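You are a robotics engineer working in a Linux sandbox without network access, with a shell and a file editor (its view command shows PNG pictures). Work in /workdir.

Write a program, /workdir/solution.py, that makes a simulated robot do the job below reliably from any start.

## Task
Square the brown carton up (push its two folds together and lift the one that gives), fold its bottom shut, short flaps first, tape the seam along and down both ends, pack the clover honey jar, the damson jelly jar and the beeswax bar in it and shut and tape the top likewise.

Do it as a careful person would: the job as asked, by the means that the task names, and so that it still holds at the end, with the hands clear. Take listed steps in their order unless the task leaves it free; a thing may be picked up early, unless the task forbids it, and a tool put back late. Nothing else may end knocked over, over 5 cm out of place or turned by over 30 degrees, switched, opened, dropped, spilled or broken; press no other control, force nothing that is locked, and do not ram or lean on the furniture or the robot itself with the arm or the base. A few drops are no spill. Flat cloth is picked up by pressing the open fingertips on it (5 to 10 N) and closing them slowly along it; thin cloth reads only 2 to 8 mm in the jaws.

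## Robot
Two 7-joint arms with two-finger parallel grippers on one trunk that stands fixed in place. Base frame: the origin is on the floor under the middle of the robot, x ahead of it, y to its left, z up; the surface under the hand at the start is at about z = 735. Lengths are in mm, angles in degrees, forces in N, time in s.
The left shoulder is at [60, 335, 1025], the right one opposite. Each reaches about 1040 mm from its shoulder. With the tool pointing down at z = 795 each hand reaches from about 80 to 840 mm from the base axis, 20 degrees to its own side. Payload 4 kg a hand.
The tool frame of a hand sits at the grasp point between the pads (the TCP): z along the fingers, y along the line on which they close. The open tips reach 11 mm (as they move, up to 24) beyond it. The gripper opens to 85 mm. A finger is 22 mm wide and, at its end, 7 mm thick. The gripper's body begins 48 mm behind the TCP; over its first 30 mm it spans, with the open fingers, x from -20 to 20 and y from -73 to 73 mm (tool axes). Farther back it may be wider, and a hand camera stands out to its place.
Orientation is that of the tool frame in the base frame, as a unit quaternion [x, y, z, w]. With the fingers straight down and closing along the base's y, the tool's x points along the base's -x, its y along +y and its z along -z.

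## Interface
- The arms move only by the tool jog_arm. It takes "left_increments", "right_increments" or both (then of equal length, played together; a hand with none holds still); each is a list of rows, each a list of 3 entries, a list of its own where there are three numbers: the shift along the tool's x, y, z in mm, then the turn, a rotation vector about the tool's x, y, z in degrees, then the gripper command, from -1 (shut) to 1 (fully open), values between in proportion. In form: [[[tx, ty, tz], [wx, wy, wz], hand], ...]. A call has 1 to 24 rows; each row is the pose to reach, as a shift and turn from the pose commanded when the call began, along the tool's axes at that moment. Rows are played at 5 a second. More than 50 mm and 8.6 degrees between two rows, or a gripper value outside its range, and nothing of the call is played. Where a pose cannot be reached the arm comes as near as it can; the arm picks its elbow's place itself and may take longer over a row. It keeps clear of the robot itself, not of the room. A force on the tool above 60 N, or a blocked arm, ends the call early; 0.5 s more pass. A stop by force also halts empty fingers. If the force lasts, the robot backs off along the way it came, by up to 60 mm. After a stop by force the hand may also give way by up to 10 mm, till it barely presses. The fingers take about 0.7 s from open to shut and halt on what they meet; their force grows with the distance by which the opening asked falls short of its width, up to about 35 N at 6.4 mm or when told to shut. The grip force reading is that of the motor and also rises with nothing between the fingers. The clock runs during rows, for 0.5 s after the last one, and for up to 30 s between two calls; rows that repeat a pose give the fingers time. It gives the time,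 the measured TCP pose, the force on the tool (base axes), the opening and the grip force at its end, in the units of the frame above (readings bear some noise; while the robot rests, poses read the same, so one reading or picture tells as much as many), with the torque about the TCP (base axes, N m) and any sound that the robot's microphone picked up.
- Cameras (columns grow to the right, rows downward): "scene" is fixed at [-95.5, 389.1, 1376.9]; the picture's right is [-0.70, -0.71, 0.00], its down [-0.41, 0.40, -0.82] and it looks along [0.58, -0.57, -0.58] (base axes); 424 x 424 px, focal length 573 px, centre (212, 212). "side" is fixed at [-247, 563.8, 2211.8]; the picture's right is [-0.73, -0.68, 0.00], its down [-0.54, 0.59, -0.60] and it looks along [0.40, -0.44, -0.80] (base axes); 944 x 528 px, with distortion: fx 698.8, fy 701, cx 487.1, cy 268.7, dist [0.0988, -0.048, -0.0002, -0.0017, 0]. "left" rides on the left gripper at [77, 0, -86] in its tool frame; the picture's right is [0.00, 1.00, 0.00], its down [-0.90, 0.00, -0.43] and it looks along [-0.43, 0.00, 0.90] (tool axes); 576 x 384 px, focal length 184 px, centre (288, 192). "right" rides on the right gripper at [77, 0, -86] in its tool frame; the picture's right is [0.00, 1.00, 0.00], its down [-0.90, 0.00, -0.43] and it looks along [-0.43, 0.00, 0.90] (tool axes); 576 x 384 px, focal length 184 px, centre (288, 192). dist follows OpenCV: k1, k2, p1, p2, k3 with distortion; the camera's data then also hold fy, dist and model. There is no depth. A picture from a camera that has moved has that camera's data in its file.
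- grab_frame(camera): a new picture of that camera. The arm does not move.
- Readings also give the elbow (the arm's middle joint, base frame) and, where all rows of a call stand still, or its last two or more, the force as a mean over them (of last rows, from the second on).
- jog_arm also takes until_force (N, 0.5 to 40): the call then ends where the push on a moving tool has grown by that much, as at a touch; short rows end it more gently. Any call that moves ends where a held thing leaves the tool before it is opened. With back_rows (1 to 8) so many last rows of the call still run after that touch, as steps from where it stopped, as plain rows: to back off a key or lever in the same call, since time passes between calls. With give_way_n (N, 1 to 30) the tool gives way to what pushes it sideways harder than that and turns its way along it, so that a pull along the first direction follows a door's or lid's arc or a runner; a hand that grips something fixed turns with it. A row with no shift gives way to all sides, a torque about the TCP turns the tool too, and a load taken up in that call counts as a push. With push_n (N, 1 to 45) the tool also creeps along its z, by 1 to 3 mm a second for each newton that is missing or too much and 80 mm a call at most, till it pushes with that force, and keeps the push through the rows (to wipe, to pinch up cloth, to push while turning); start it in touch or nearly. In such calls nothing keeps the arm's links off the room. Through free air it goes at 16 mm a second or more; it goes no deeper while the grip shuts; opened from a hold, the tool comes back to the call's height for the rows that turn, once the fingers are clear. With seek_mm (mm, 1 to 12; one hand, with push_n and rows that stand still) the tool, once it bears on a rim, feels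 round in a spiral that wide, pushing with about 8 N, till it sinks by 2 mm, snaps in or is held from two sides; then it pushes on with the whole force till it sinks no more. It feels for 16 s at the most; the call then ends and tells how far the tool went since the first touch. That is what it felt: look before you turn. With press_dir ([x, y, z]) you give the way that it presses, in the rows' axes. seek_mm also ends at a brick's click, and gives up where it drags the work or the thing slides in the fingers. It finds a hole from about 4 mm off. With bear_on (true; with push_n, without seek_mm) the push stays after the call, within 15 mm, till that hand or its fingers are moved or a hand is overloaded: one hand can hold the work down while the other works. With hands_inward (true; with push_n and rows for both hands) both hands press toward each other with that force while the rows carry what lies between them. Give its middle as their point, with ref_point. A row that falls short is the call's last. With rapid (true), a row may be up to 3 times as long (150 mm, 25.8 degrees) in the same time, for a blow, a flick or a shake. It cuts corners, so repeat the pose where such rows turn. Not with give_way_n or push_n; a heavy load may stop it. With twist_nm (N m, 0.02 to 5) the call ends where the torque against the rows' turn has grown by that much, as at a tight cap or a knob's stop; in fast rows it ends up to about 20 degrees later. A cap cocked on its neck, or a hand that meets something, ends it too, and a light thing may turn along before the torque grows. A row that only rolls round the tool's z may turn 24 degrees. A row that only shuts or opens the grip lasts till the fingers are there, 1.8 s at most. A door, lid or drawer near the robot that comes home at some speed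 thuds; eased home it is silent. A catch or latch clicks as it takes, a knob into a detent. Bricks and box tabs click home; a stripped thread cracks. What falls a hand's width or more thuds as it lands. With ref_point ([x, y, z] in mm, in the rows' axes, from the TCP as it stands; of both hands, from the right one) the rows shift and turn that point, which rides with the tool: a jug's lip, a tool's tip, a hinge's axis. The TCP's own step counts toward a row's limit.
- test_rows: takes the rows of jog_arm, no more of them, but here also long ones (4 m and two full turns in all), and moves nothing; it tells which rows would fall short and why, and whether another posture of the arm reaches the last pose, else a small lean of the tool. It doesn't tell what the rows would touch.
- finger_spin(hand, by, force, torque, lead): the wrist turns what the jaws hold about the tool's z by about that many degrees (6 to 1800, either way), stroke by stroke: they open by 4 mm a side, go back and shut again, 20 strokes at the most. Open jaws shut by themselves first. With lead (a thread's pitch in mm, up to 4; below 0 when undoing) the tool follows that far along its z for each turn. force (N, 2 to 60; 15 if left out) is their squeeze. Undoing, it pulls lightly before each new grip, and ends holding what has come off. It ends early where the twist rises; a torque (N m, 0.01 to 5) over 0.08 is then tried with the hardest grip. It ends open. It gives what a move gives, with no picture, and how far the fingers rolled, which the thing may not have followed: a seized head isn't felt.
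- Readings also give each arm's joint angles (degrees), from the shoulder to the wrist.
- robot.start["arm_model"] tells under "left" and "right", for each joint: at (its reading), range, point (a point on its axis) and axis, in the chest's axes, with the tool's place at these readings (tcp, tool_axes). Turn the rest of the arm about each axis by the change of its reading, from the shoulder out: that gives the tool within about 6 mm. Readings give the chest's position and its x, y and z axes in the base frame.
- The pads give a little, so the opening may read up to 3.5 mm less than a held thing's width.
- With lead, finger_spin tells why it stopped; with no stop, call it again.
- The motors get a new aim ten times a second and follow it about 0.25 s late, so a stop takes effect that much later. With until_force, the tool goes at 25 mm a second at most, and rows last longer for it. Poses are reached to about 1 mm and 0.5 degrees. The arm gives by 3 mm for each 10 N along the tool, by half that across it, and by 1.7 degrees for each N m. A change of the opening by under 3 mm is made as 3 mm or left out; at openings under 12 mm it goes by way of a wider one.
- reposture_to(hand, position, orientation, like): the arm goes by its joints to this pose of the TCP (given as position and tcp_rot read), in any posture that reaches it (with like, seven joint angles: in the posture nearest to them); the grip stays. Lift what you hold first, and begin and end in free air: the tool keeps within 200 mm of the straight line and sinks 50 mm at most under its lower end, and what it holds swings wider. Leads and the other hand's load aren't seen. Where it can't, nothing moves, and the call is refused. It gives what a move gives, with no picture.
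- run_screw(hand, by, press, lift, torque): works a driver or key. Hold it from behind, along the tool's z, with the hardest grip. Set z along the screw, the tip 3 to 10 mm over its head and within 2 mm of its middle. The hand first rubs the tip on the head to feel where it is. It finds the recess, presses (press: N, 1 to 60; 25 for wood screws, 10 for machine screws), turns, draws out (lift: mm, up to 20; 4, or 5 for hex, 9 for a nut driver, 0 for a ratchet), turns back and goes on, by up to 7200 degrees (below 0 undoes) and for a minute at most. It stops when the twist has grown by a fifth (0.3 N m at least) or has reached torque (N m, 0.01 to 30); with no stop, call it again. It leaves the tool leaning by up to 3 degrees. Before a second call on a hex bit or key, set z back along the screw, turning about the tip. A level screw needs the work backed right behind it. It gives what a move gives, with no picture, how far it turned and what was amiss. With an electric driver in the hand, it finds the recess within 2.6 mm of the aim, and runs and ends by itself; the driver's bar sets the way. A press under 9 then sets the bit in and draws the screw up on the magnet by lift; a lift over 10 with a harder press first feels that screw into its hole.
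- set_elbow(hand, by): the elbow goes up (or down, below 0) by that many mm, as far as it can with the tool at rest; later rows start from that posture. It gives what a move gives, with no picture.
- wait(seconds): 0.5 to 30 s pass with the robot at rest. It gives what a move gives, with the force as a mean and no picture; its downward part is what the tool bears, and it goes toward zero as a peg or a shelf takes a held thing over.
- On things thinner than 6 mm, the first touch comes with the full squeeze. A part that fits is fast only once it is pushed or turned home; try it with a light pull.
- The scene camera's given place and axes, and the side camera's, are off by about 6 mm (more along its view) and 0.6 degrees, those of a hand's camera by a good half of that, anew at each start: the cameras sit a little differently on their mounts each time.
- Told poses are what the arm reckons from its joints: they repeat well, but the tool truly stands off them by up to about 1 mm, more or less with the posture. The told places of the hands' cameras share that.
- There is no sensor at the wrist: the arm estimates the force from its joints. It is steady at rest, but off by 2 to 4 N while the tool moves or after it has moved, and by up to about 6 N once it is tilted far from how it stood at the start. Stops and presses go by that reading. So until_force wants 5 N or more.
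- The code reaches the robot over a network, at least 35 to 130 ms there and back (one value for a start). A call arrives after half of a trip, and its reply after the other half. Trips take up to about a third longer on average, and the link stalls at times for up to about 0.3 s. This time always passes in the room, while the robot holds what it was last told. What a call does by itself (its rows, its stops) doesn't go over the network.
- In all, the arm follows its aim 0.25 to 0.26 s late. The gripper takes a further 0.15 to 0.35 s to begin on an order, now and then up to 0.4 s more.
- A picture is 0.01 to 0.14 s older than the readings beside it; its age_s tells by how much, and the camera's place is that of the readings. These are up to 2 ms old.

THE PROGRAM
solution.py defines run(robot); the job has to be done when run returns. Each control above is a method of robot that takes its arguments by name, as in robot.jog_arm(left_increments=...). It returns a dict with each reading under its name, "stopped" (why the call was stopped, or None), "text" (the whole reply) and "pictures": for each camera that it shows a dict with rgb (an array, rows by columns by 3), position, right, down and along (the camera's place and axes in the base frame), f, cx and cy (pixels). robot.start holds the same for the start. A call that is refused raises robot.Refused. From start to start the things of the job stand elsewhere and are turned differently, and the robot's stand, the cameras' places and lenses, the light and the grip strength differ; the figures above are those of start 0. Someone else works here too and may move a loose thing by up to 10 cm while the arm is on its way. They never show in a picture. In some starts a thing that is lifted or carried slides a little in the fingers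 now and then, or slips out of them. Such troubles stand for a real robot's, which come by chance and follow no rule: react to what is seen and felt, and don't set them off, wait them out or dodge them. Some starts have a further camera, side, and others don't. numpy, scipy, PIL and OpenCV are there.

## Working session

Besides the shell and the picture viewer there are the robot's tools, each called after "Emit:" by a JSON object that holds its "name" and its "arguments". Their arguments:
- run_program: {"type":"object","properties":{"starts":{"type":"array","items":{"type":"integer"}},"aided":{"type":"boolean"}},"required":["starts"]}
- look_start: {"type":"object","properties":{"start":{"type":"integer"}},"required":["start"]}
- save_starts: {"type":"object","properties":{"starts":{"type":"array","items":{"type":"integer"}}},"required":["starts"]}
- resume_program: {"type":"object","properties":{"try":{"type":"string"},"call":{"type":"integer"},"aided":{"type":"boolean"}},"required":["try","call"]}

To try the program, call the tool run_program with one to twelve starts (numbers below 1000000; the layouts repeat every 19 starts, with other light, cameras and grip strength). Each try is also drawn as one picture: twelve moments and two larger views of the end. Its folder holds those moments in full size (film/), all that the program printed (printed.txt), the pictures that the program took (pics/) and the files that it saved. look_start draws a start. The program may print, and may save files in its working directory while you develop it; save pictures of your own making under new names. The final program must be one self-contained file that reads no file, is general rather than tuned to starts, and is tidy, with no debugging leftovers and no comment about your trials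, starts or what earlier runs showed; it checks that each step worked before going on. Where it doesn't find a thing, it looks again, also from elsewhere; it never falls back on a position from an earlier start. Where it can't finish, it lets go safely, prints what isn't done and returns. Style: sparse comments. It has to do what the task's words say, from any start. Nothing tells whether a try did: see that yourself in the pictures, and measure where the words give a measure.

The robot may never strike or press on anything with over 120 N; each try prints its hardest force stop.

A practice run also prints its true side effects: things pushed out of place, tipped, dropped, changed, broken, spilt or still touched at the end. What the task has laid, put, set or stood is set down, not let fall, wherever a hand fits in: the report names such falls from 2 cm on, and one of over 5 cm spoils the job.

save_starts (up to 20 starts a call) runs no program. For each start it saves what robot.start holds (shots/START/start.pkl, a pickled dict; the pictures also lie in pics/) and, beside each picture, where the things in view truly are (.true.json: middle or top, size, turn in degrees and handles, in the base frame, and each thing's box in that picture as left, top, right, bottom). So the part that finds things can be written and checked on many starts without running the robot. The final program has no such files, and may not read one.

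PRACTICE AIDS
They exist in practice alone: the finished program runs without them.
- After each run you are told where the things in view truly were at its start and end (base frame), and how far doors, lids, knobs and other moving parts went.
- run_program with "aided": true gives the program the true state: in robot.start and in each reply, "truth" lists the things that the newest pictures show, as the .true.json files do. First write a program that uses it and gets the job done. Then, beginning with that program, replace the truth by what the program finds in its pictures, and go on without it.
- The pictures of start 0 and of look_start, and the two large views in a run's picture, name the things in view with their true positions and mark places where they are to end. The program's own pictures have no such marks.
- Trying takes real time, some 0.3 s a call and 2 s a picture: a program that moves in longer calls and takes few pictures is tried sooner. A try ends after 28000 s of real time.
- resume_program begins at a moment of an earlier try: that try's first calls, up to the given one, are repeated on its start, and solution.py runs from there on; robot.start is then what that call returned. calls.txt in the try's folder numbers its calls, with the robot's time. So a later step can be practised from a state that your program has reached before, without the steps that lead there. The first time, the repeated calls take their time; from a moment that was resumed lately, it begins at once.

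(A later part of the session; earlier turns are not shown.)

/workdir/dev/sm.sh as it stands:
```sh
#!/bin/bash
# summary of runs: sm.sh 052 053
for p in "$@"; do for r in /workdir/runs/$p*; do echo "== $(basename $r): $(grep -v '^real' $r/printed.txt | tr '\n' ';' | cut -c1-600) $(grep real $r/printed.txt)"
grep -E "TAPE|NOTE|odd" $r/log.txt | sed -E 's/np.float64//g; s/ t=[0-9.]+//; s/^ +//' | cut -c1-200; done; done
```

Emit:
{"name": "run_program", "arguments": {"starts": [2,9,12,14], "aided": true}}

```text
start 2: the program ran to its end; ended at 965 s after 471 calls; force stops 0; side effects: none; picture: runs/053_start2/film.png
truly, at the start (base frame, mm): brown carton middle [393.0, -129.0, 737.0], turned -93.0 degrees; clover honey jar middle [236.0, -46.0, 768.0], turned 11.0 degrees; brown carton inside top [348.0, -126.0, 813.0], turned -93.0 degrees; damson jelly jar middle [311.0, 73.0, 768.0], turned 42.0 degrees; beeswax bar middle [600.0, 133.0, 747.0], turned 35.0 degrees; brown carton back top flap middle [473.0, -284.0, 746.0], turned to 0.0 degrees (shut 90.0, open 0.0); brown carton back wall middle [384.0, -279.0, 746.0], turned to 178.0 degrees (shut 90.0, open 0.0); carton leaflet middle [692.0, -204.0, 868.0], turned -105.0 degrees; brown carton right wall middle [382.0, -314.0, 739.0], turned to 2.0 degrees (shut 90.0, open 0.0); brown carton front top flap middle [481.0, -134.0, 737.0], turned to 0.0 degrees (shut 90.0, open 0.0); brown carton back bottom flap middle [296.0, -274.0, 746.0], turned to 0.0 degrees (shut 90.0, open 0.0); brown carton right bottom flap middle [297.0, -309.0, 739.0], turned to -0.0 degrees (shut 90.0, open 0.0); brown carton left top flap middle [479.0, -99.0, 743.0], turned to 0.0 degrees (shut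 90.0, open 0.0); brown carton left wall middle [395.0, -94.0, 743.0], turned to 2.0 degrees (shut 90.0, open 0.0); brown carton front bottom flap middle [304.0, -124.0, 737.0], turned to 0.0 degrees (shut 90.0, open 0.0); brown carton left bottom flap middle [310.0, -89.0, 743.0], turned to 0.0 degrees (shut 90.0, open 0.0)
truly, at the end (base frame, mm): brown carton middle [505.0, -225.0, 787.0], turned -71.0 degrees; clover honey jar middle [407.0, -183.0, 775.0], turned 15.0 degrees; damson jelly jar middle [457.0, -325.0, 775.0], turned 61.0 degrees; beeswax bar middle [432.0, -254.0, 754.0], turned 109.0 degrees; brown carton right top flap middle [456.0, -323.0, 834.0], turned to 90.0 degrees (shut 90.0, open 0.0); brown carton right wall middle [470.0, -359.0, 787.0], turned to 87.5 degrees (shut 90.0, open 0.0); brown carton back top flap middle [398.0, -269.0, 838.0], turned to 90.3 degrees (shut 90.0, open 0.0); brown carton front top flap middle [469.0, -238.0, 838.0], turned to 90.3 degrees (shut 90.0, open 0.0); red tape gun middle [416.0, -198.0, 926.0], turned 75.0 degrees; brown carton back wall middle [362.0, -281.0, 787.0], turned to 92.5 degrees (shut 90.0, open 0.0); brown carton right bottom flap middle [456.0, -323.0, 740.0], turned to 89.7 degrees (shut 90.0, open 0.0); brown carton left top flap middle [411.0, -183.0, 834.0], turned to 90.0 degrees (shut 90.0, open 0.0); brown carton back bottom flap middle [398.0, -269.0, 737.0], turned to 90.0 degrees (shut 90.0, open 0.0); brown carton left wall middle [396.0, -148.0, 787.0], turned to 87.5 degrees (shut 90.0, open 0.0); brown carton front bottom flap middle [469.0, -238.0, 737.0], turned to 90.0 degrees (shut 90.0, open 0.0); carton leaflet middle [692.0, -204.0, 868.0], turned -105.0 degrees
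truly, parts that move: brown carton back top flap turns from 90 (shut) to 0 (open) degrees: 0 at the start, -0.3 to 90.3 on the way, 90.3 at the end; brown carton back wall turns from 90 (shut) to 0 (open) degrees: 178 at the start, 47 to 178 on the way, 92.5 at the end; brown carton right wall turns from 90 (shut) to 0 (open) degrees: 2 at the start, 2 to 133 on the way, 87.5 at the end; brown carton front top flap turns from 90 (shut) to 0 (open) degrees: 0 at the start, 0 to 90.9 on the way, 90.3 at the end; brown carton back bottom flap turns from 90 (shut) to 0 (open) degrees: 0 at the start, 0 to 90.3 on the way, 90 at the end; brown carton right bottom flap turns from 90 (shut) to 0 (open) degrees: -0 at the start, -0 to 149 on the way, 89.7 at the end; brown carton left top flap turns from 90 (shut) to 0 (open) degrees: 0 at the start, 0 to 110.6 on the way, 90 at the end; brown carton left wall turns from 90 (shut) to 0 (open) degrees: 2 at the start, 2 to 133.1 on the way, 87.5 at the end
Trouble at "tape the top": the right hand is out of reach
Trouble in letting go: the right hand is out of reach
Trouble at "tape the top": the tape gun was not found
Trouble at "put the tape gun back": the tape gun was not found
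Trouble at "put the tape gun back": the tape gun was not found
Not done: tape the top
real 1312

start 9: the program ran to its end; ended at 1045 s after 490 calls; force stops 0; side effects: none; picture: runs/053_start9/film.png
truly, at the start (base frame, mm): brown carton middle [388.0, -251.0, 737.0], turned -56.0 degrees; clover honey jar middle [478.0, -10.0, 768.0], turned 118.0 degrees; brown carton inside top [352.0, -276.0, 813.0], turned -56.0 degrees; damson jelly jar middle [334.0, -8.0, 768.0], turned 57.0 degrees; beeswax bar middle [634.0, 48.0, 747.0], turned -162.0 degrees; brown carton back wall middle [473.0, -374.0, 746.0], turned to 178.0 degrees (shut 90.0, open 0.0); brown carton back top flap middle [546.0, -324.0, 746.0], turned to 0.0 degrees (shut 90.0, open 0.0); brown carton back bottom flap middle [400.0, -424.0, 746.0], turned to 0.0 degrees (shut 90.0, open 0.0); brown carton front top flap middle [462.0, -200.0, 737.0], turned to 0.0 degrees (shut 90.0, open 0.0); red tape gun middle [471.0, -614.0, 764.0], turned -11.0 degrees; brown carton front bottom flap middle [315.0, -301.0, 737.0], turned to 0.0 degrees (shut 90.0, open 0.0); brown carton left wall middle [368.0, -222.0, 743.0], turned to 2.0 degrees (shut 90.0, open 0.0); brown carton left top flap middle [438.0, -174.0, 743.0], turned to 0.0 degrees (shut 90.0, open 0.0); carton leaflet middle [784.0, -343.0, 868.0], turned -91.0 degrees; brown carton left bottom flap middle [298.0, -270.0, 743.0], turned to 0.0 degrees (shut 90.0, open 0.0)
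truly, at the end (base frame, mm): brown carton middle [515.0, -172.0, 787.0], turned -67.0 degrees; clover honey jar middle [416.0, -137.0, 775.0], turned 126.0 degrees; brown carton inside top [444.0, -202.0, 743.0], turned -67.0 degrees; damson jelly jar middle [474.0, -273.0, 775.0], turned 65.0 degrees; beeswax bar middle [444.0, -204.0, 754.0], turned 113.0 degrees; brown carton right top flap middle [473.0, -273.0, 834.0], turned to 90.1 degrees (shut 90.0, open 0.0); brown carton right wall middle [490.0, -308.0, 787.0], turned to 87.5 degrees (shut 90.0, open 0.0); red tape gun middle [409.0, -162.0, 926.0], turned 73.0 degrees; brown carton back top flap middle [411.0, -223.0, 838.0], turned to 90.4 degrees (shut 90.0, open 0.0); brown carton left top flap middle [417.0, -137.0, 834.0], turned to 90.1 degrees (shut 90.0, open 0.0); brown carton front top flap middle [480.0, -187.0, 838.0], turned to 90.3 degrees (shut 90.0, open 0.0); brown carton left wall middle [401.0, -102.0, 787.0], turned to 87.5 degrees (shut 90.0, open 0.0); brown carton back wall middle [376.0, -238.0, 787.0], turned to 92.5 degrees (shut 90.0, open 0.0); carton leaflet middle [784.0, -343.0, 868.0], turned -91.0 degrees; brown carton back bottom flap middle [411.0, -223.0, 737.0], turned to 90.0 degrees (shut 90.0, open 0.0); brown carton left bottom flap middle [417.0, -137.0, 740.0], turned to 89.7 degrees (shut 90.0, open 0.0)
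truly, parts that move: brown carton back wall turns from 90 (shut) to 0 (open) degrees: 178 at the start, 47.3 to 178 on the way, 92.5 at the end; brown carton back top flap turns from 90 (shut) to 0 (open) degrees: 0 at the start, 0 to 90.4 on the way, 90.4 at the end; brown carton back bottom flap turns from 90 (shut) to 0 (open) degrees: 0 at the start, 0 to 90.4 on the way, 90 at the end; brown carton front top flap turns from 90 (shut) to 0 (open) degrees: 0 at the start, 0 to 90.9 on the way, 90.3 at the end; brown carton front bottom flap turns from 90 (shut) to 0 (open) degrees: 0 at the start, 0 to 90.3 on the way, 90 at the end; brown carton left wall turns from 90 (shut) to 0 (open) degrees: 2 at the start, 2 to 132.7 on the way, 87.5 at the end; brown carton left top flap turns from 90 (shut) to 0 (open) degrees: 0 at the start, 0 to 110.5 on the way, 90.1 at the end; brown carton left bottom flap turns from 90 (shut) to 0 (open) degrees: 0 at the start, -0.4 to 148.9 on the way, 89.7 at the end
Trouble at "tape the top": the right hand is out of reach
Trouble in letting go: the right hand is out of reach
Trouble at "tape the top": the tape gun was not found
Trouble at "put the tape gun back": the tape gun was not found
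Trouble at "put the tape gun back": the tape gun was not found
Not done: tape the top
real 1400

start 12: the program ran to its end; ended at 566 s after 251 calls; force stops 0; side effects: none; picture: runs/053_start12/film.png
truly, at the start (base frame, mm): brown carton middle [343.0, 0.0, 737.0], turned -69.0 degrees; clover honey jar middle [313.0, 308.0, 768.0], turned 173.0 degrees; brown carton inside top [302.0, -17.0, 813.0], turned -69.0 degrees; damson jelly jar middle [414.0, 241.0, 768.0], turned -74.0 degrees; beeswax bar middle [520.0, 132.0, 747.0], turned 82.0 degrees; brown carton back top flap middle [480.0, -108.0, 746.0], turned to 0.0 degrees (shut 90.0, open 0.0); brown carton back wall middle [397.0, -140.0, 746.0], turned to 178.0 degrees (shut 90.0, open 0.0); carton leaflet middle [684.0, -97.0, 868.0], turned -92.0 degrees; brown carton front top flap middle [426.0, 31.0, 737.0], turned to 0.0 degrees (shut 90.0, open 0.0); brown carton back bottom flap middle [314.0, -172.0, 746.0], turned to 0.0 degrees (shut 90.0, open 0.0); brown carton left top flap middle [410.0, 63.0, 743.0], turned to 0.0 degrees (shut 90.0, open 0.0); brown carton left wall middle [331.0, 32.0, 743.0], turned to 2.0 degrees (shut 90.0, open 0.0); brown carton front bottom flap middle [261.0, -32.0, 737.0], turned to 0.0 degrees (shut 90.0, open 0.0); brown carton left bottom flap middle [252.0, 2.0, 743.0], turned to 0.0 degrees (shut 90.0, open 0.0); red tape gun middle [508.0, -447.0, 764.0], turned 24.0 degrees
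truly, at the end (base frame, mm): brown carton middle [375.0, -248.0, 861.0], turned -60.0 degrees; clover honey jar middle [313.0, 308.0, 768.0], turned 173.0 degrees; brown carton inside top [442.0, -209.0, 906.0], turned -60.0 degrees; damson jelly jar middle [414.0, 241.0, 768.0], turned -74.0 degrees; beeswax bar middle [520.0, 132.0, 747.0], turned 82.0 degrees; brown carton right bottom flap middle [482.0, -275.0, 908.0], turned to 90.0 degrees (shut 90.0, open 0.0); brown carton right wall middle [499.0, -309.0, 861.0], turned to 87.4 degrees (shut 90.0, open 0.0); brown carton front bottom flap middle [408.0, -229.0, 912.0], turned to 90.2 degrees (shut 90.0, open 0.0); red tape gun middle [509.0, -448.0, 764.0], turned 25.0 degrees; brown carton back bottom flap middle [479.0, -196.0, 912.0], turned to 90.3 degrees (shut 90.0, open 0.0); brown carton left bottom flap middle [405.0, -149.0, 908.0], turned to 90.2 degrees (shut 90.0, open 0.0); brown carton left wall middle [388.0, -115.0, 861.0], turned to 87.4 degrees (shut 90.0, open 0.0); brown carton right top flap middle [499.0, -309.0, 777.0], turned to -0.0 degrees (shut 90.0, open 0.0); brown carton back wall middle [512.0, -177.0, 861.0], turned to 92.6 degrees (shut 90.0, open 0.0); brown carton front top flap middle [376.0, -247.0, 773.0], turned to 1.0 degrees (shut 90.0, open 0.0); brown carton left top flap middle [388.0, -115.0, 777.0], turned to 0.0 degrees (shut 90.0, open 0.0)
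truly, parts that move: brown carton back top flap turns from 90 (shut) to 0 (open) degrees: 0 at the start, -0.2 to 1.1 on the way, 1.1 at the end; brown carton back wall turns from 90 (shut) to 0 (open) degrees: 178 at the start, 47.6 to 178 on the way, 92.6 at the end; brown carton front top flap turns from 90 (shut) to 0 (open) degrees: 0 at the start, 0 to 1.5 on the way, 1 at the end; brown carton back bottom flap turns from 90 (shut) to 0 (open) degrees: 0 at the start, 0 to 90.4 on the way, 90.3 at the end; brown carton left top flap turns from 90 (shut) to 0 (open) degrees: 0 at the start, 0 to 0 on the way, 0 at the end; brown carton left wall turns from 90 (shut) to 0 (open) degrees: 2 at the start, 2 to 132.5 on the way, 87.4 at the end; brown carton front bottom flap turns from 90 (shut) to 0 (open) degrees: 0 at the start, 0 to 90.3 on the way, 90.2 at the end; brown carton left bottom flap turns from 90 (shut) to 0 (open) degrees: 0 at the start, 0 to 150.2 on the way, 90.2 at the end
Trouble at "turn the carton upright": stopped in row 1 (right hand): the held thing left the tool; the commanded pose is now the measured one
Trouble at "turn the carton upright": stopped in row 4 (left hand): the held thing left the tool; the commanded pose is now the measured one
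Not done: turn the carton upright, pack the clover honey jar, pack the damson jelly jar, pack the beeswax bar, fold the top, tape the top
real 743

start 14: the program ran to its end; ended at 929 s after 423 calls; force stops 0; side effects: none; picture: runs/053_start14/film.png
truly, at the start (base frame, mm): brown carton middle [323.0, -162.0, 737.0], turned -17.0 degrees; clover honey jar middle [436.0, 174.0, 768.0], turned -170.0 degrees; brown carton inside top [310.0, -205.0, 813.0], turned -17.0 degrees; damson jelly jar middle [426.0, 15.0, 768.0], turned -87.0 degrees; beeswax bar middle [337.0, 189.0, 747.0], turned 137.0 degrees; brown carton right bottom flap middle [476.0, -296.0, 739.0], turned to -0.0 degrees (shut 90.0, open 0.0); brown carton back bottom flap middle [441.0, -290.0, 746.0], turned to 0.0 degrees (shut 90.0, open 0.0); brown carton back wall middle [466.0, -205.0, 746.0], turned to 178.0 degrees (shut 90.0, open 0.0); carton leaflet middle [723.0, -143.0, 868.0], turned -97.0 degrees; red tape gun middle [387.0, -609.0, 764.0], turned 11.0 degrees; brown carton right top flap middle [524.0, -133.0, 739.0], turned to -0.0 degrees (shut 90.0, open 0.0); brown carton back top flap middle [492.0, -120.0, 746.0], turned to 0.0 degrees (shut 90.0, open 0.0); brown carton front top flap middle [348.0, -77.0, 737.0], turned to 0.0 degrees (shut 90.0, open 0.0); brown carton left top flap middle [313.0, -71.0, 743.0], turned to 0.0 degrees (shut 90.0, open 0.0); brown carton front bottom flap middle [297.0, -247.0, 737.0], turned to 0.0 degrees (shut 90.0, open 0.0); brown carton left bottom flap middle [265.0, -233.0, 743.0], turned to 0.0 degrees (shut 90.0, open 0.0)
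truly, at the end (base frame, mm): brown carton middle [514.0, -173.0, 787.0], turned -66.0 degrees; clover honey jar middle [416.0, -140.0, 775.0], turned -162.0 degrees; brown carton inside top [444.0, -204.0, 743.0], turned -66.0 degrees; damson jelly jar middle [476.0, -276.0, 775.0], turned -78.0 degrees; beeswax bar middle [446.0, -207.0, 754.0], turned 114.0 degrees; brown carton right top flap middle [473.0, -275.0, 834.0], turned to 90.0 degrees (shut 90.0, open 0.0); brown carton right wall middle [490.0, -309.0, 787.0], turned to 87.5 degrees (shut 90.0, open 0.0); red tape gun middle [386.0, -610.0, 764.0], turned 10.0 degrees; brown carton back top flap middle [411.0, -225.0, 838.0], turned to 90.3 degrees (shut 90.0, open 0.0); brown carton left top flap middle [417.0, -139.0, 834.0], turned to 90.0 degrees (shut 90.0, open 0.0); brown carton front top flap middle [479.0, -189.0, 838.0], turned to 90.3 degrees (shut 90.0, open 0.0); brown carton left wall middle [401.0, -104.0, 787.0], turned to 87.5 degrees (shut 90.0, open 0.0); brown carton back wall middle [376.0, -240.0, 787.0], turned to 92.5 degrees (shut 90.0, open 0.0); brown carton back bottom flap middle [411.0, -225.0, 737.0], turned to 90.0 degrees (shut 90.0, open 0.0); brown carton left bottom flap middle [417.0, -139.0, 740.0], turned to 89.7 degrees (shut 90.0, open 0.0); brown carton front bottom flap middle [479.0, -189.0, 737.0], turned to 90.0 degrees (shut 90.0, open 0.0)
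truly, parts that move: brown carton right bottom flap turns from 90 (shut) to 0 (open) degrees: -0 at the start, -0.3 to 149.1 on the way, 89.7 at the end; brown carton back bottom flap turns from 90 (shut) to 0 (open) degrees: 0 at the start, 0 to 90.3 on the way, 90 at the end; brown carton back wall turns from 90 (shut) to 0 (open) degrees: 178 at the start, 46.7 to 178 on the way, 92.5 at the end; brown carton right top flap turns from 90 (shut) to 0 (open) degrees: -0 at the start, -0 to 110.6 on the way, 90 at the end; brown carton back top flap turns from 90 (shut) to 0 (open) degrees: 0 at the start, -0.4 to 90.3 on the way, 90.3 at the end; brown carton front top flap turns from 90 (shut) to 0 (open) degrees: 0 at the start, 0 to 90.9 on the way, 90.3 at the end; brown carton left top flap turns from 90 (shut) to 0 (open) degrees: 0 at the start, 0 to 110.1 on the way, 90 at the end; brown carton front bottom flap turns from 90 (shut) to 0 (open) degrees: 0 at the start, 0 to 90.3 on the way, 90 at the end
Done.
real 1311
```

```bash
/workdir/dev/sm.sh 053; head -14 /tmp/top.txt | cut -c1-90
```

```text
== 053_start12: Trouble at "turn the carton upright": stopped in row 1 (right hand): the held thing left the tool; the commanded pose is now the measured one;Trouble at "turn the carton upright": stopped in row 4 (left hand): the held thing left the tool; the commanded pose is now the measured one;Not done: turn the carton upright, pack the clover honey jar, pack the damson jelly jar, pack the beeswax bar, fold the top, tape the top; real 743
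[TAPE [(1.0), (1.0), (1.0)]] n=185
[odd] n=201
[odd] n=224
== 053_start14: Done.; real 1311
NOTE ['right hand out of reach, approached as far as the arm can: row 10 (row 10: joint 6, 7 at its end (1 is at the shoulder); short by 9.0 mm and 8.0 degrees)']
[odd] n=3
[TAPE [(1.0), (1.0), (1.0)]] n=213
[odd] n=406
[TAPE [(1.0), (1.0), (1.0)]] n=422
== 053_start2: Trouble at "tape the top": the right hand is out of reach;Trouble in letting go: the right hand is out of reach;Trouble at "tape the top": the tape gun was not found;Trouble at "put the tape gun back": the tape gun was not found;Trouble at "put the tape gun back": the tape gun was not found;Not done: tape the top; real 1312
[TAPE [(1.0), (1.0), (1.0)]] n=218
NOTE ["right hand out of reach, approached as far as the arm can: row 7 (row 7: the arm would meet the robot's body; short by 10.0 mm and 3.0 degrees)"]
NOTE ['right hand out of reach, approached as far as the arm can: row 13 (row 13: joint 4 at its end (1 is at the shoulder); short by 5.0 mm and 1.0 degrees)']
== 053_start9: Trouble at "tape the top": the right hand is out of reach;Trouble in letting go: the right hand is out of reach;Trouble at "tape the top": the tape gun was not found;Trouble at "put the tape gun back": the tape gun was not found;Trouble at "put the tape gun back": the tape gun was not found;Not done: tape the top; real 1400
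NOTE ['right hand out of reach, approached as far as the arm can: row 10 (row 10: joint 6, 7 at its end (1 is at the shoulder); short by 4.0 mm and 4.0 degrees)']
[odd] n=3
NOTE ['right hand out of reach, approached as far as the arm can: row 1 (row 1: joint 6, 7 at its end (1 is at the shoulder); short by 19.0 mm and 0.0 degrees)']
[TAPE [(1.0), (1.0), (1.0)]] n=238
NOTE ["right hand out of reach, approached as far as the arm can: row 8 (row 8: the arm would meet the robot's body; short by 10.0 mm and 3.0 degrees)"]
NOTE ['right hand out of reach, approached as far as the arm can: row 14 (row 14: joint 4 at its end (1 is at the shoulder); short by 7.0 mm and 2.0 degrees)']
top - 23:25:03 up  6:19,  0 users,  load average: 0.09, 0.09, 0.03
Tasks: 95 total, 1 running, 94 sleep, 0 d-sleep, 0 stopped, 0 zombie
%Cpu(s):  0.0 us,  0.0 sy,  0.0 ni, 97.6 id,  0.0 wa,  0.0 hi,  0.0 si,  2.4 st 
MiB Mem :   3984.7 total,   3373.4 free,    558.6 used,    275.4 buff/cache     
MiB Swap:      0.0 total,      0.0 free,      0.0 used.   3426.1 avail Mem 

  PID USER      PR  NI    VIRT    RES    SHR S  %CPU  %MEM     TIME+ COMMAND
 6558 agent     20   0  538224 115200  58892 S   5.0   2.8   0:05.68 python3.13
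    1 root      10 -10   70204  17016   9996 S   0.0   0.4   0:48.64 process_a+
    2 root      20   0       0      0      0 S   0.0   0.0   0:00.00 kthreadd
    3 root      20   0       0      0      0 S   0.0   0.0   0:00.00 pool_work+
    4 root       0 -20       0      0      0 I   0.0   0.0   0:00.00 kworker/R+
    5 root       0 -20       0      0      0 I   0.0   0.0   0:00.00 kworker/R+
    6 root       0 -20       0      0      0 I   0.0   0.0   0:00.00 kworker/R+
```

```bash
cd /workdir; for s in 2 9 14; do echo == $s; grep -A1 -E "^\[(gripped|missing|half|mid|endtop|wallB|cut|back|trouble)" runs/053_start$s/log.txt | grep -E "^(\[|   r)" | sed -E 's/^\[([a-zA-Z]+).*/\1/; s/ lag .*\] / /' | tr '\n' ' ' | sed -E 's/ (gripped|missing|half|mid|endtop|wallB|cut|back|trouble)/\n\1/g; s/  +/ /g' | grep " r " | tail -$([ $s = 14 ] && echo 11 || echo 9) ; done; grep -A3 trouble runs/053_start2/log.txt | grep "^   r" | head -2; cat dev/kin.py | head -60
```

```text
== 2
cut r [ 315.5 -17. 1021.7] 22.0 -73 -19 -154 120 61 59 100
back r [ 526.5 -434.9 1171.4] 22.4 -73 69 -134 90 62 84 166
gripped r [ 507.5 -673.3 764.6] 22.0 -84 65 -41 94 -18 28 106
missing r [ 512. -436.5 921.5] 22.0 -84 94 -108 108 63 62 170
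missing r [ 472.4 -346.3 1031.4] 22.0 -83 64 -119 126 70 53 145
missing r [ 472. -346.4 1031.5] 22.0 -83 64 -119 126 71 53 145
half r [ 426.1 -242.2 1039.1] 22.0 -76 40 -125 137 80 49 114
mid r [ 391.1 -164.7 1039.3] 22.0 -67 20 -128 137 78 48 99
endtop r [ 353.9 -82.5 1036. ] 22.0 -59 -2 -128 130 66 47 97
== 9
cut r [ 348.1 -13. 1021.5] 22.0 -73 -20 -146 120 62 52 103
back r [ 566.7 -430.3 1169.2] 22.3 -74 63 -121 85 54 75 176
gripped r [ 423.1 -669.2 764.6] 22.0 -81 54 -17 110 -68 34 150
missing r [ 543.3 -436.8 920.6] 22.0 -81 94 -107 105 64 60 169
missing r [ 504.8 -346.1 1031.3] 22.0 -79 64 -115 122 73 53 144
missing r [ 504.9 -345.9 1031.2] 22.0 -79 64 -115 122 73 53 144
half r [ 459.9 -241.7 1039. ] 22.0 -69 41 -117 133 84 50 114
mid r [ 427.1 -164. 1039.2] 22.0 -55 23 -114 134 82 50 99
endtop r [ 390.6 -80.4 1035.8] 22.0 -48 -12 -101 127 56 32 110
== 14
missing r [ 544. -436.6 921.2] 22.0 -80 94 -108 104 64 61 169
missing r [ 544.1 -435.4 921. ] 22.0 -80 94 -108 104 65 61 169
missing r [ 505.6 -346.7 1030.4] 22.0 -78 64 -115 122 74 54 144
missing r [ 505.6 -346.4 1030.3] 22.0 -78 64 -115 122 74 54 144
half r [ 461.3 -241.7 1037.7] 22.0 -68 42 -117 133 84 51 114
mid r [ 426.7 -163.7 1037.8] 22.0 -54 24 -113 134 83 51 98
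endtop r [ 390.4 -81. 1034.3] 22.0 0 13 -76 127 76 60 90
missing r [346.2 20.5 973.6] 22.0 59 43 -43 110 78 99 87
wallB r [346.5 20.7 925.9] 22.0 61 49 -40 111 80 97 80
cut r [359.4 -7.5 947.9] 22.0 51 38 -45 120 81 87 76
back r [ 547.1 -441.1 1095.1] 22.8 93 -61 67 102 50 58 175 
   r [311.6  11.3 995.6] lag [0. 0. 0.] F [ 0.9 -0.2 -1.6] T [0.1 0.5 0.4] 22.0 -79 -29 -162 113 59 66 99
   r [ 374.4 -206.5 1021.5] lag [0. 0. 0.] F [ 0.4 -0.1 -2.8] T [-0.   0.1  0.4] 22.0 -26 26 -112 145 80 82 29
import numpy as np, math, pickle
from scipy.spatial.transform import Rotation as Rot
def skew(a): return np.array([[0,-a[2],a[1]],[a[2],0,-a[0]],[-a[1],a[0],0.]])
class Arm:
    def __init__(s, start, h):
        m = start['arm_model'][h]
        o = np.array(start['chest position']); A = np.array(start['chest axes']).T
        s.q0 = np.array(m['at']); s.lim = np.array(m['range'])
        s.pt = np.array(m['point']) @ A.T + o
        ax = np.array(m['axis']) @ A.T; s.ax = ax/np.linalg.norm(ax,axis=1)[:,None]
        s.K = [skew(a) for a in s.ax]; s.K2=[k@k for k in s.K]
        s.p = A @ np.array(m['tcp']) + o
        s.R = Rot.from_matrix(A @ np.array(m['tool_axes']).T).as_matrix()
    def fk(s, q):
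        R = np.eye(3); t = np.zeros(3); pts = []; axs = []
        for i, d in enumerate(np.radians(np.asarray(q) - s.q0)):
            pts.append(R @ s.pt[i] + t); axs.append(R @ s.ax[i])
            Ri = np.eye(3) + math.sin(d) * s.K[i] + (1 - math.cos(d)) * s.K2[i]
            t = t + R @ (s.pt[i] - Ri @ s.pt[i]); R = R @ Ri
        return R @ s.p + t, R @ s.R, np.array(pts), np.array(axs)
    def ik(s, p, R, q, it=60, pref=None, margin=2):
        q = np.array(q, float)
        for k in range(it):
            pc, Rc, pts, axs = s.fk(q)
            e = np.r_[(p - pc) / 300, Rot.from_matrix(R @ Rc.T).as_rotvec()]
            if np.linalg.norm(e) < 1e-3 and (pref is None or k>20): break
            J = np.vstack([np.cross(axs, pc - pts).T / 300, axs.T])
            free=np.ones(7)
            for _ in range(3):
                Jf=J*free
                Ji = Jf.T @ np.linalg.inv(Jf @ Jf.T + 1e-3 * np.eye(6))
                dq = Ji @ e
                if pref is not None and k<it-8: dq += free*((np.eye(7) - Ji @ Jf) @ (np.radians(pref - q) * .15*free))
                dq = np.degrees(dq); dq *= min(1, 20 / (np.abs(dq).max() + 1e-9))
                bad=((q+dq<s.lim[:,0]+margin)&(q<=s.lim[:,0]+margin+1e-6))|((q+dq>s.lim[:,1]-margin)&(q>=s.lim[:,1]-margin-1e-6))
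                if not (bad&(free>0)).any(): break
                free[bad]=0
            q = np.clip(q + dq, s.lim[:, 0] + margin, s.lim[:, 1] - margin)
        pc, Rc, pts, axs = s.fk(q)
        return q, np.linalg.norm(p - pc) + 5 * math.degrees(Rot.from_matrix(R @ Rc.T).magnitude())
    def all_ik(s, p, R, n=30, seed=0):
        rng=np.random.default_rng(seed); out=[]
        for i in range(n):
            q=s.q0 if i==0 else rng.uniform(s.lim[:,0]*.7,s.lim[:,1]*.7)
            q,e=s.ik(p,R,q)
            if e<2: out.append(q)
        return out
def arms(i=7):
    st=pickle.load(open(f'/workdir/shots/{i}/start.pkl','rb'))
    return {h:Arm(st,h) for h in ('left','right')}
if __name__=='__main__':
    np.set_printoptions(precision=1, suppress=True, linewidth=200)
    A=arms()
    print(A['right'].fk([-17.4, 49.2, -63.6, 81.8, 67.6, 60.0, 122.3])[0], [696.8, -201.0, 957.0])
    for h in A:
        p,R,pts,axs=A[h].fk(np.zeros(7)); print(h,p,R,pts,axs,sep='\n')
```

```bash
cd /workdir; sed -n '/STEP turn/,$p' runs/053_start12/log.txt | sed -E 's/^ *(ST[0-9]+)[^|]*/\1/; s/\| clover.*//' | grep -vE "^    |^File|^  File" | cut -c1-170 | head -24; grep -E "hands.py|in (roll_over|turn_over)" -A1 runs/053_start12/log.txt | head -8
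```

```text
[STEP turn the carton upright #6] t=435.1 n=185
ST24| box [ 448.5 -203.   861. ] 28.6 | brown [379, -237, 861] -62 90 
   find carton 449.1 -203.4 28.3 sk -2.0 fits 0.89 seen 1.00 folds [90. 90.]
[squeeze] t=450.9 n=192
   l [377.2 -92.1 864.9] lag [-1.5  3.7 -0.2] F [-3.1 12.6  4.3] T [-0.3  0.4 -0.5] 61.2 72 62 -12 132 -54 -95 72
   r [ 503.4 -328.6  865.5] lag [ 3.4 -7.1  0.4] F [ 5.4 -9.4 -0.3] T [-0.1 -0.   0.3] 60.8 -75 102 -85 93 23 61 165
[trouble] t=452.6 n=193
   l [377.3 -91.2 871.9] lag [0. 0. 0.] F [1.3 3.8 1.8] T [-0.2  0.5 -0.5] 59.7 71 60 -13 132 -54 -95 73
   r [ 504.1 -328.9  874.4] lag [0. 0. 0.] F [ 1.3 -2.5 -1.6] T [ 0.2 -0.1  0.4] 60.1 -75 102 -86 93 22 61 164
ST25| box [ 451.5 -204.   868.5] 28.6 | brown [382, -238, 867] -62 89 
ist
<run_path>.Trouble: stopped in row 1 (right hand): the held thing left the tool; the commanded pose is now the measured one

[odd] t=471.6 n=201
   l [ 469.1  129.7 1065.9] lag [-0.9 -0.3  0.9] F [1.2 1.6 2. ] T [-0.3  0.1 -0. ] 85.0 67 30 70 80 -28 89 91
[parked] t=479.7 n=205
   l [ 469.7  130.6 1065.1] lag [-0.3  0.6  0.1] F [1.6 1.3 2.4] T [-0.2  0.3  0. ] 85.0 12 22 -22 77 8 82 57
   r [ 469.7 -469.8 1064.9] lag [-0.3  0.2 -0.1] F [ 1.5 -0.3  1.2] T [-0.   0.4  0.1] 85.0 -55 26 -56 81 21 84 89
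ST26| box [ 450. -203.  861.] 28.4 | brown [381, -237, 861] -62 90 
   find carton 450.9 -203.5 28.2 sk -2.0 fits 0.88 seen 1.00 folds [90. 90.]
ST27| box [ 450. -203.  861.] 28.4 | brown [381, -237, 861] -62 90 
   find carton 450.7 -203.5 28.3 sk -2.0 fits 0.88 seen 1.00 folds [90. 90.]
[squeeze] t=497.9 n=215
   l [378.8 -91.6 864.9] lag [-1.5  4.2 -0.2] F [-4.5 13.4  2.9] T [-0.4  0.5 -0.6] 60.8 71 62 -13 132 -54 -96 72
  File "solution.py", line 855, in turn_over
    self.roll_over(box, low, goal, high)
--
  File "solution.py", line 839, in roll_over
    self.both(hand, *way, step=12)
--
  File "solution.py", line 855, in turn_over
    self.roll_over(box, low, goal, high)
```

```bash
cd /workdir; wc -l dev/*.py; ls runs | tail -12
```

```text
   284 dev/core.py
   231 dev/core_old.py
    10 dev/crop.py
   101 dev/dbg.py
    22 dev/e1.py
    24 dev/e10.py
    27 dev/e11.py
    24 dev/e12.py
    41 dev/e13.py
    17 dev/e14.py
    39 dev/e15.py
    21 dev/e16.py
    19 dev/e17.py
    25 dev/e18.py
    16 dev/e19.py
    31 dev/e2.py
    15 dev/e2b.py
    31 dev/e3.py
    24 dev/e3b.py
    21 dev/e4.py
    26 dev/e5.py
    21 dev/e6.py
    21 dev/e7.py
    18 dev/e8.py
    13 dev/e9.py
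    15 dev/ex.py
   256 dev/hands.py
   397 dev/job.py
   329 dev/job_old.py
    56 dev/kin.py
    45 dev/kinlib.py
   148 dev/lib0.py
    17 dev/mont.py
   164 dev/plan.py
    20 dev/r1.py
    17 dev/r2.py
    19 dev/r3.py
    10 dev/r4.py
    14 dev/r5.py
    17 dev/r6.py
    12 dev/r7.py
    16 dev/s1.py
   311 dev/see.py
    10 dev/t1.py
    13 dev/t10.py
    20 dev/t11.py
     7 dev/t12.py
    14 dev/t2.py
    16 dev/t3.py
    31 dev/t4.py
    27 dev/t5.py
    19 dev/t6.py
    19 dev/t7.py
    21 dev/t8.py
     9 dev/t9.py
    17 dev/u0.py
    17 dev/u1.py
    15 dev/u2.py
    50 dev/u3.py
    51 dev/u3b.py
    14 dev/u4.py
     6 dev/u5.py
    30 dev/u6.py
    10 dev/u7.py
    13 dev/u8.py
    29 dev/u9.py
    27 dev/vt.py
  3470 total
046_start6
047_start13
048_start6
049_start6
050_start1
051_start1
052_start15
052_start2
053_start12
053_start14
053_start2
053_start9
```

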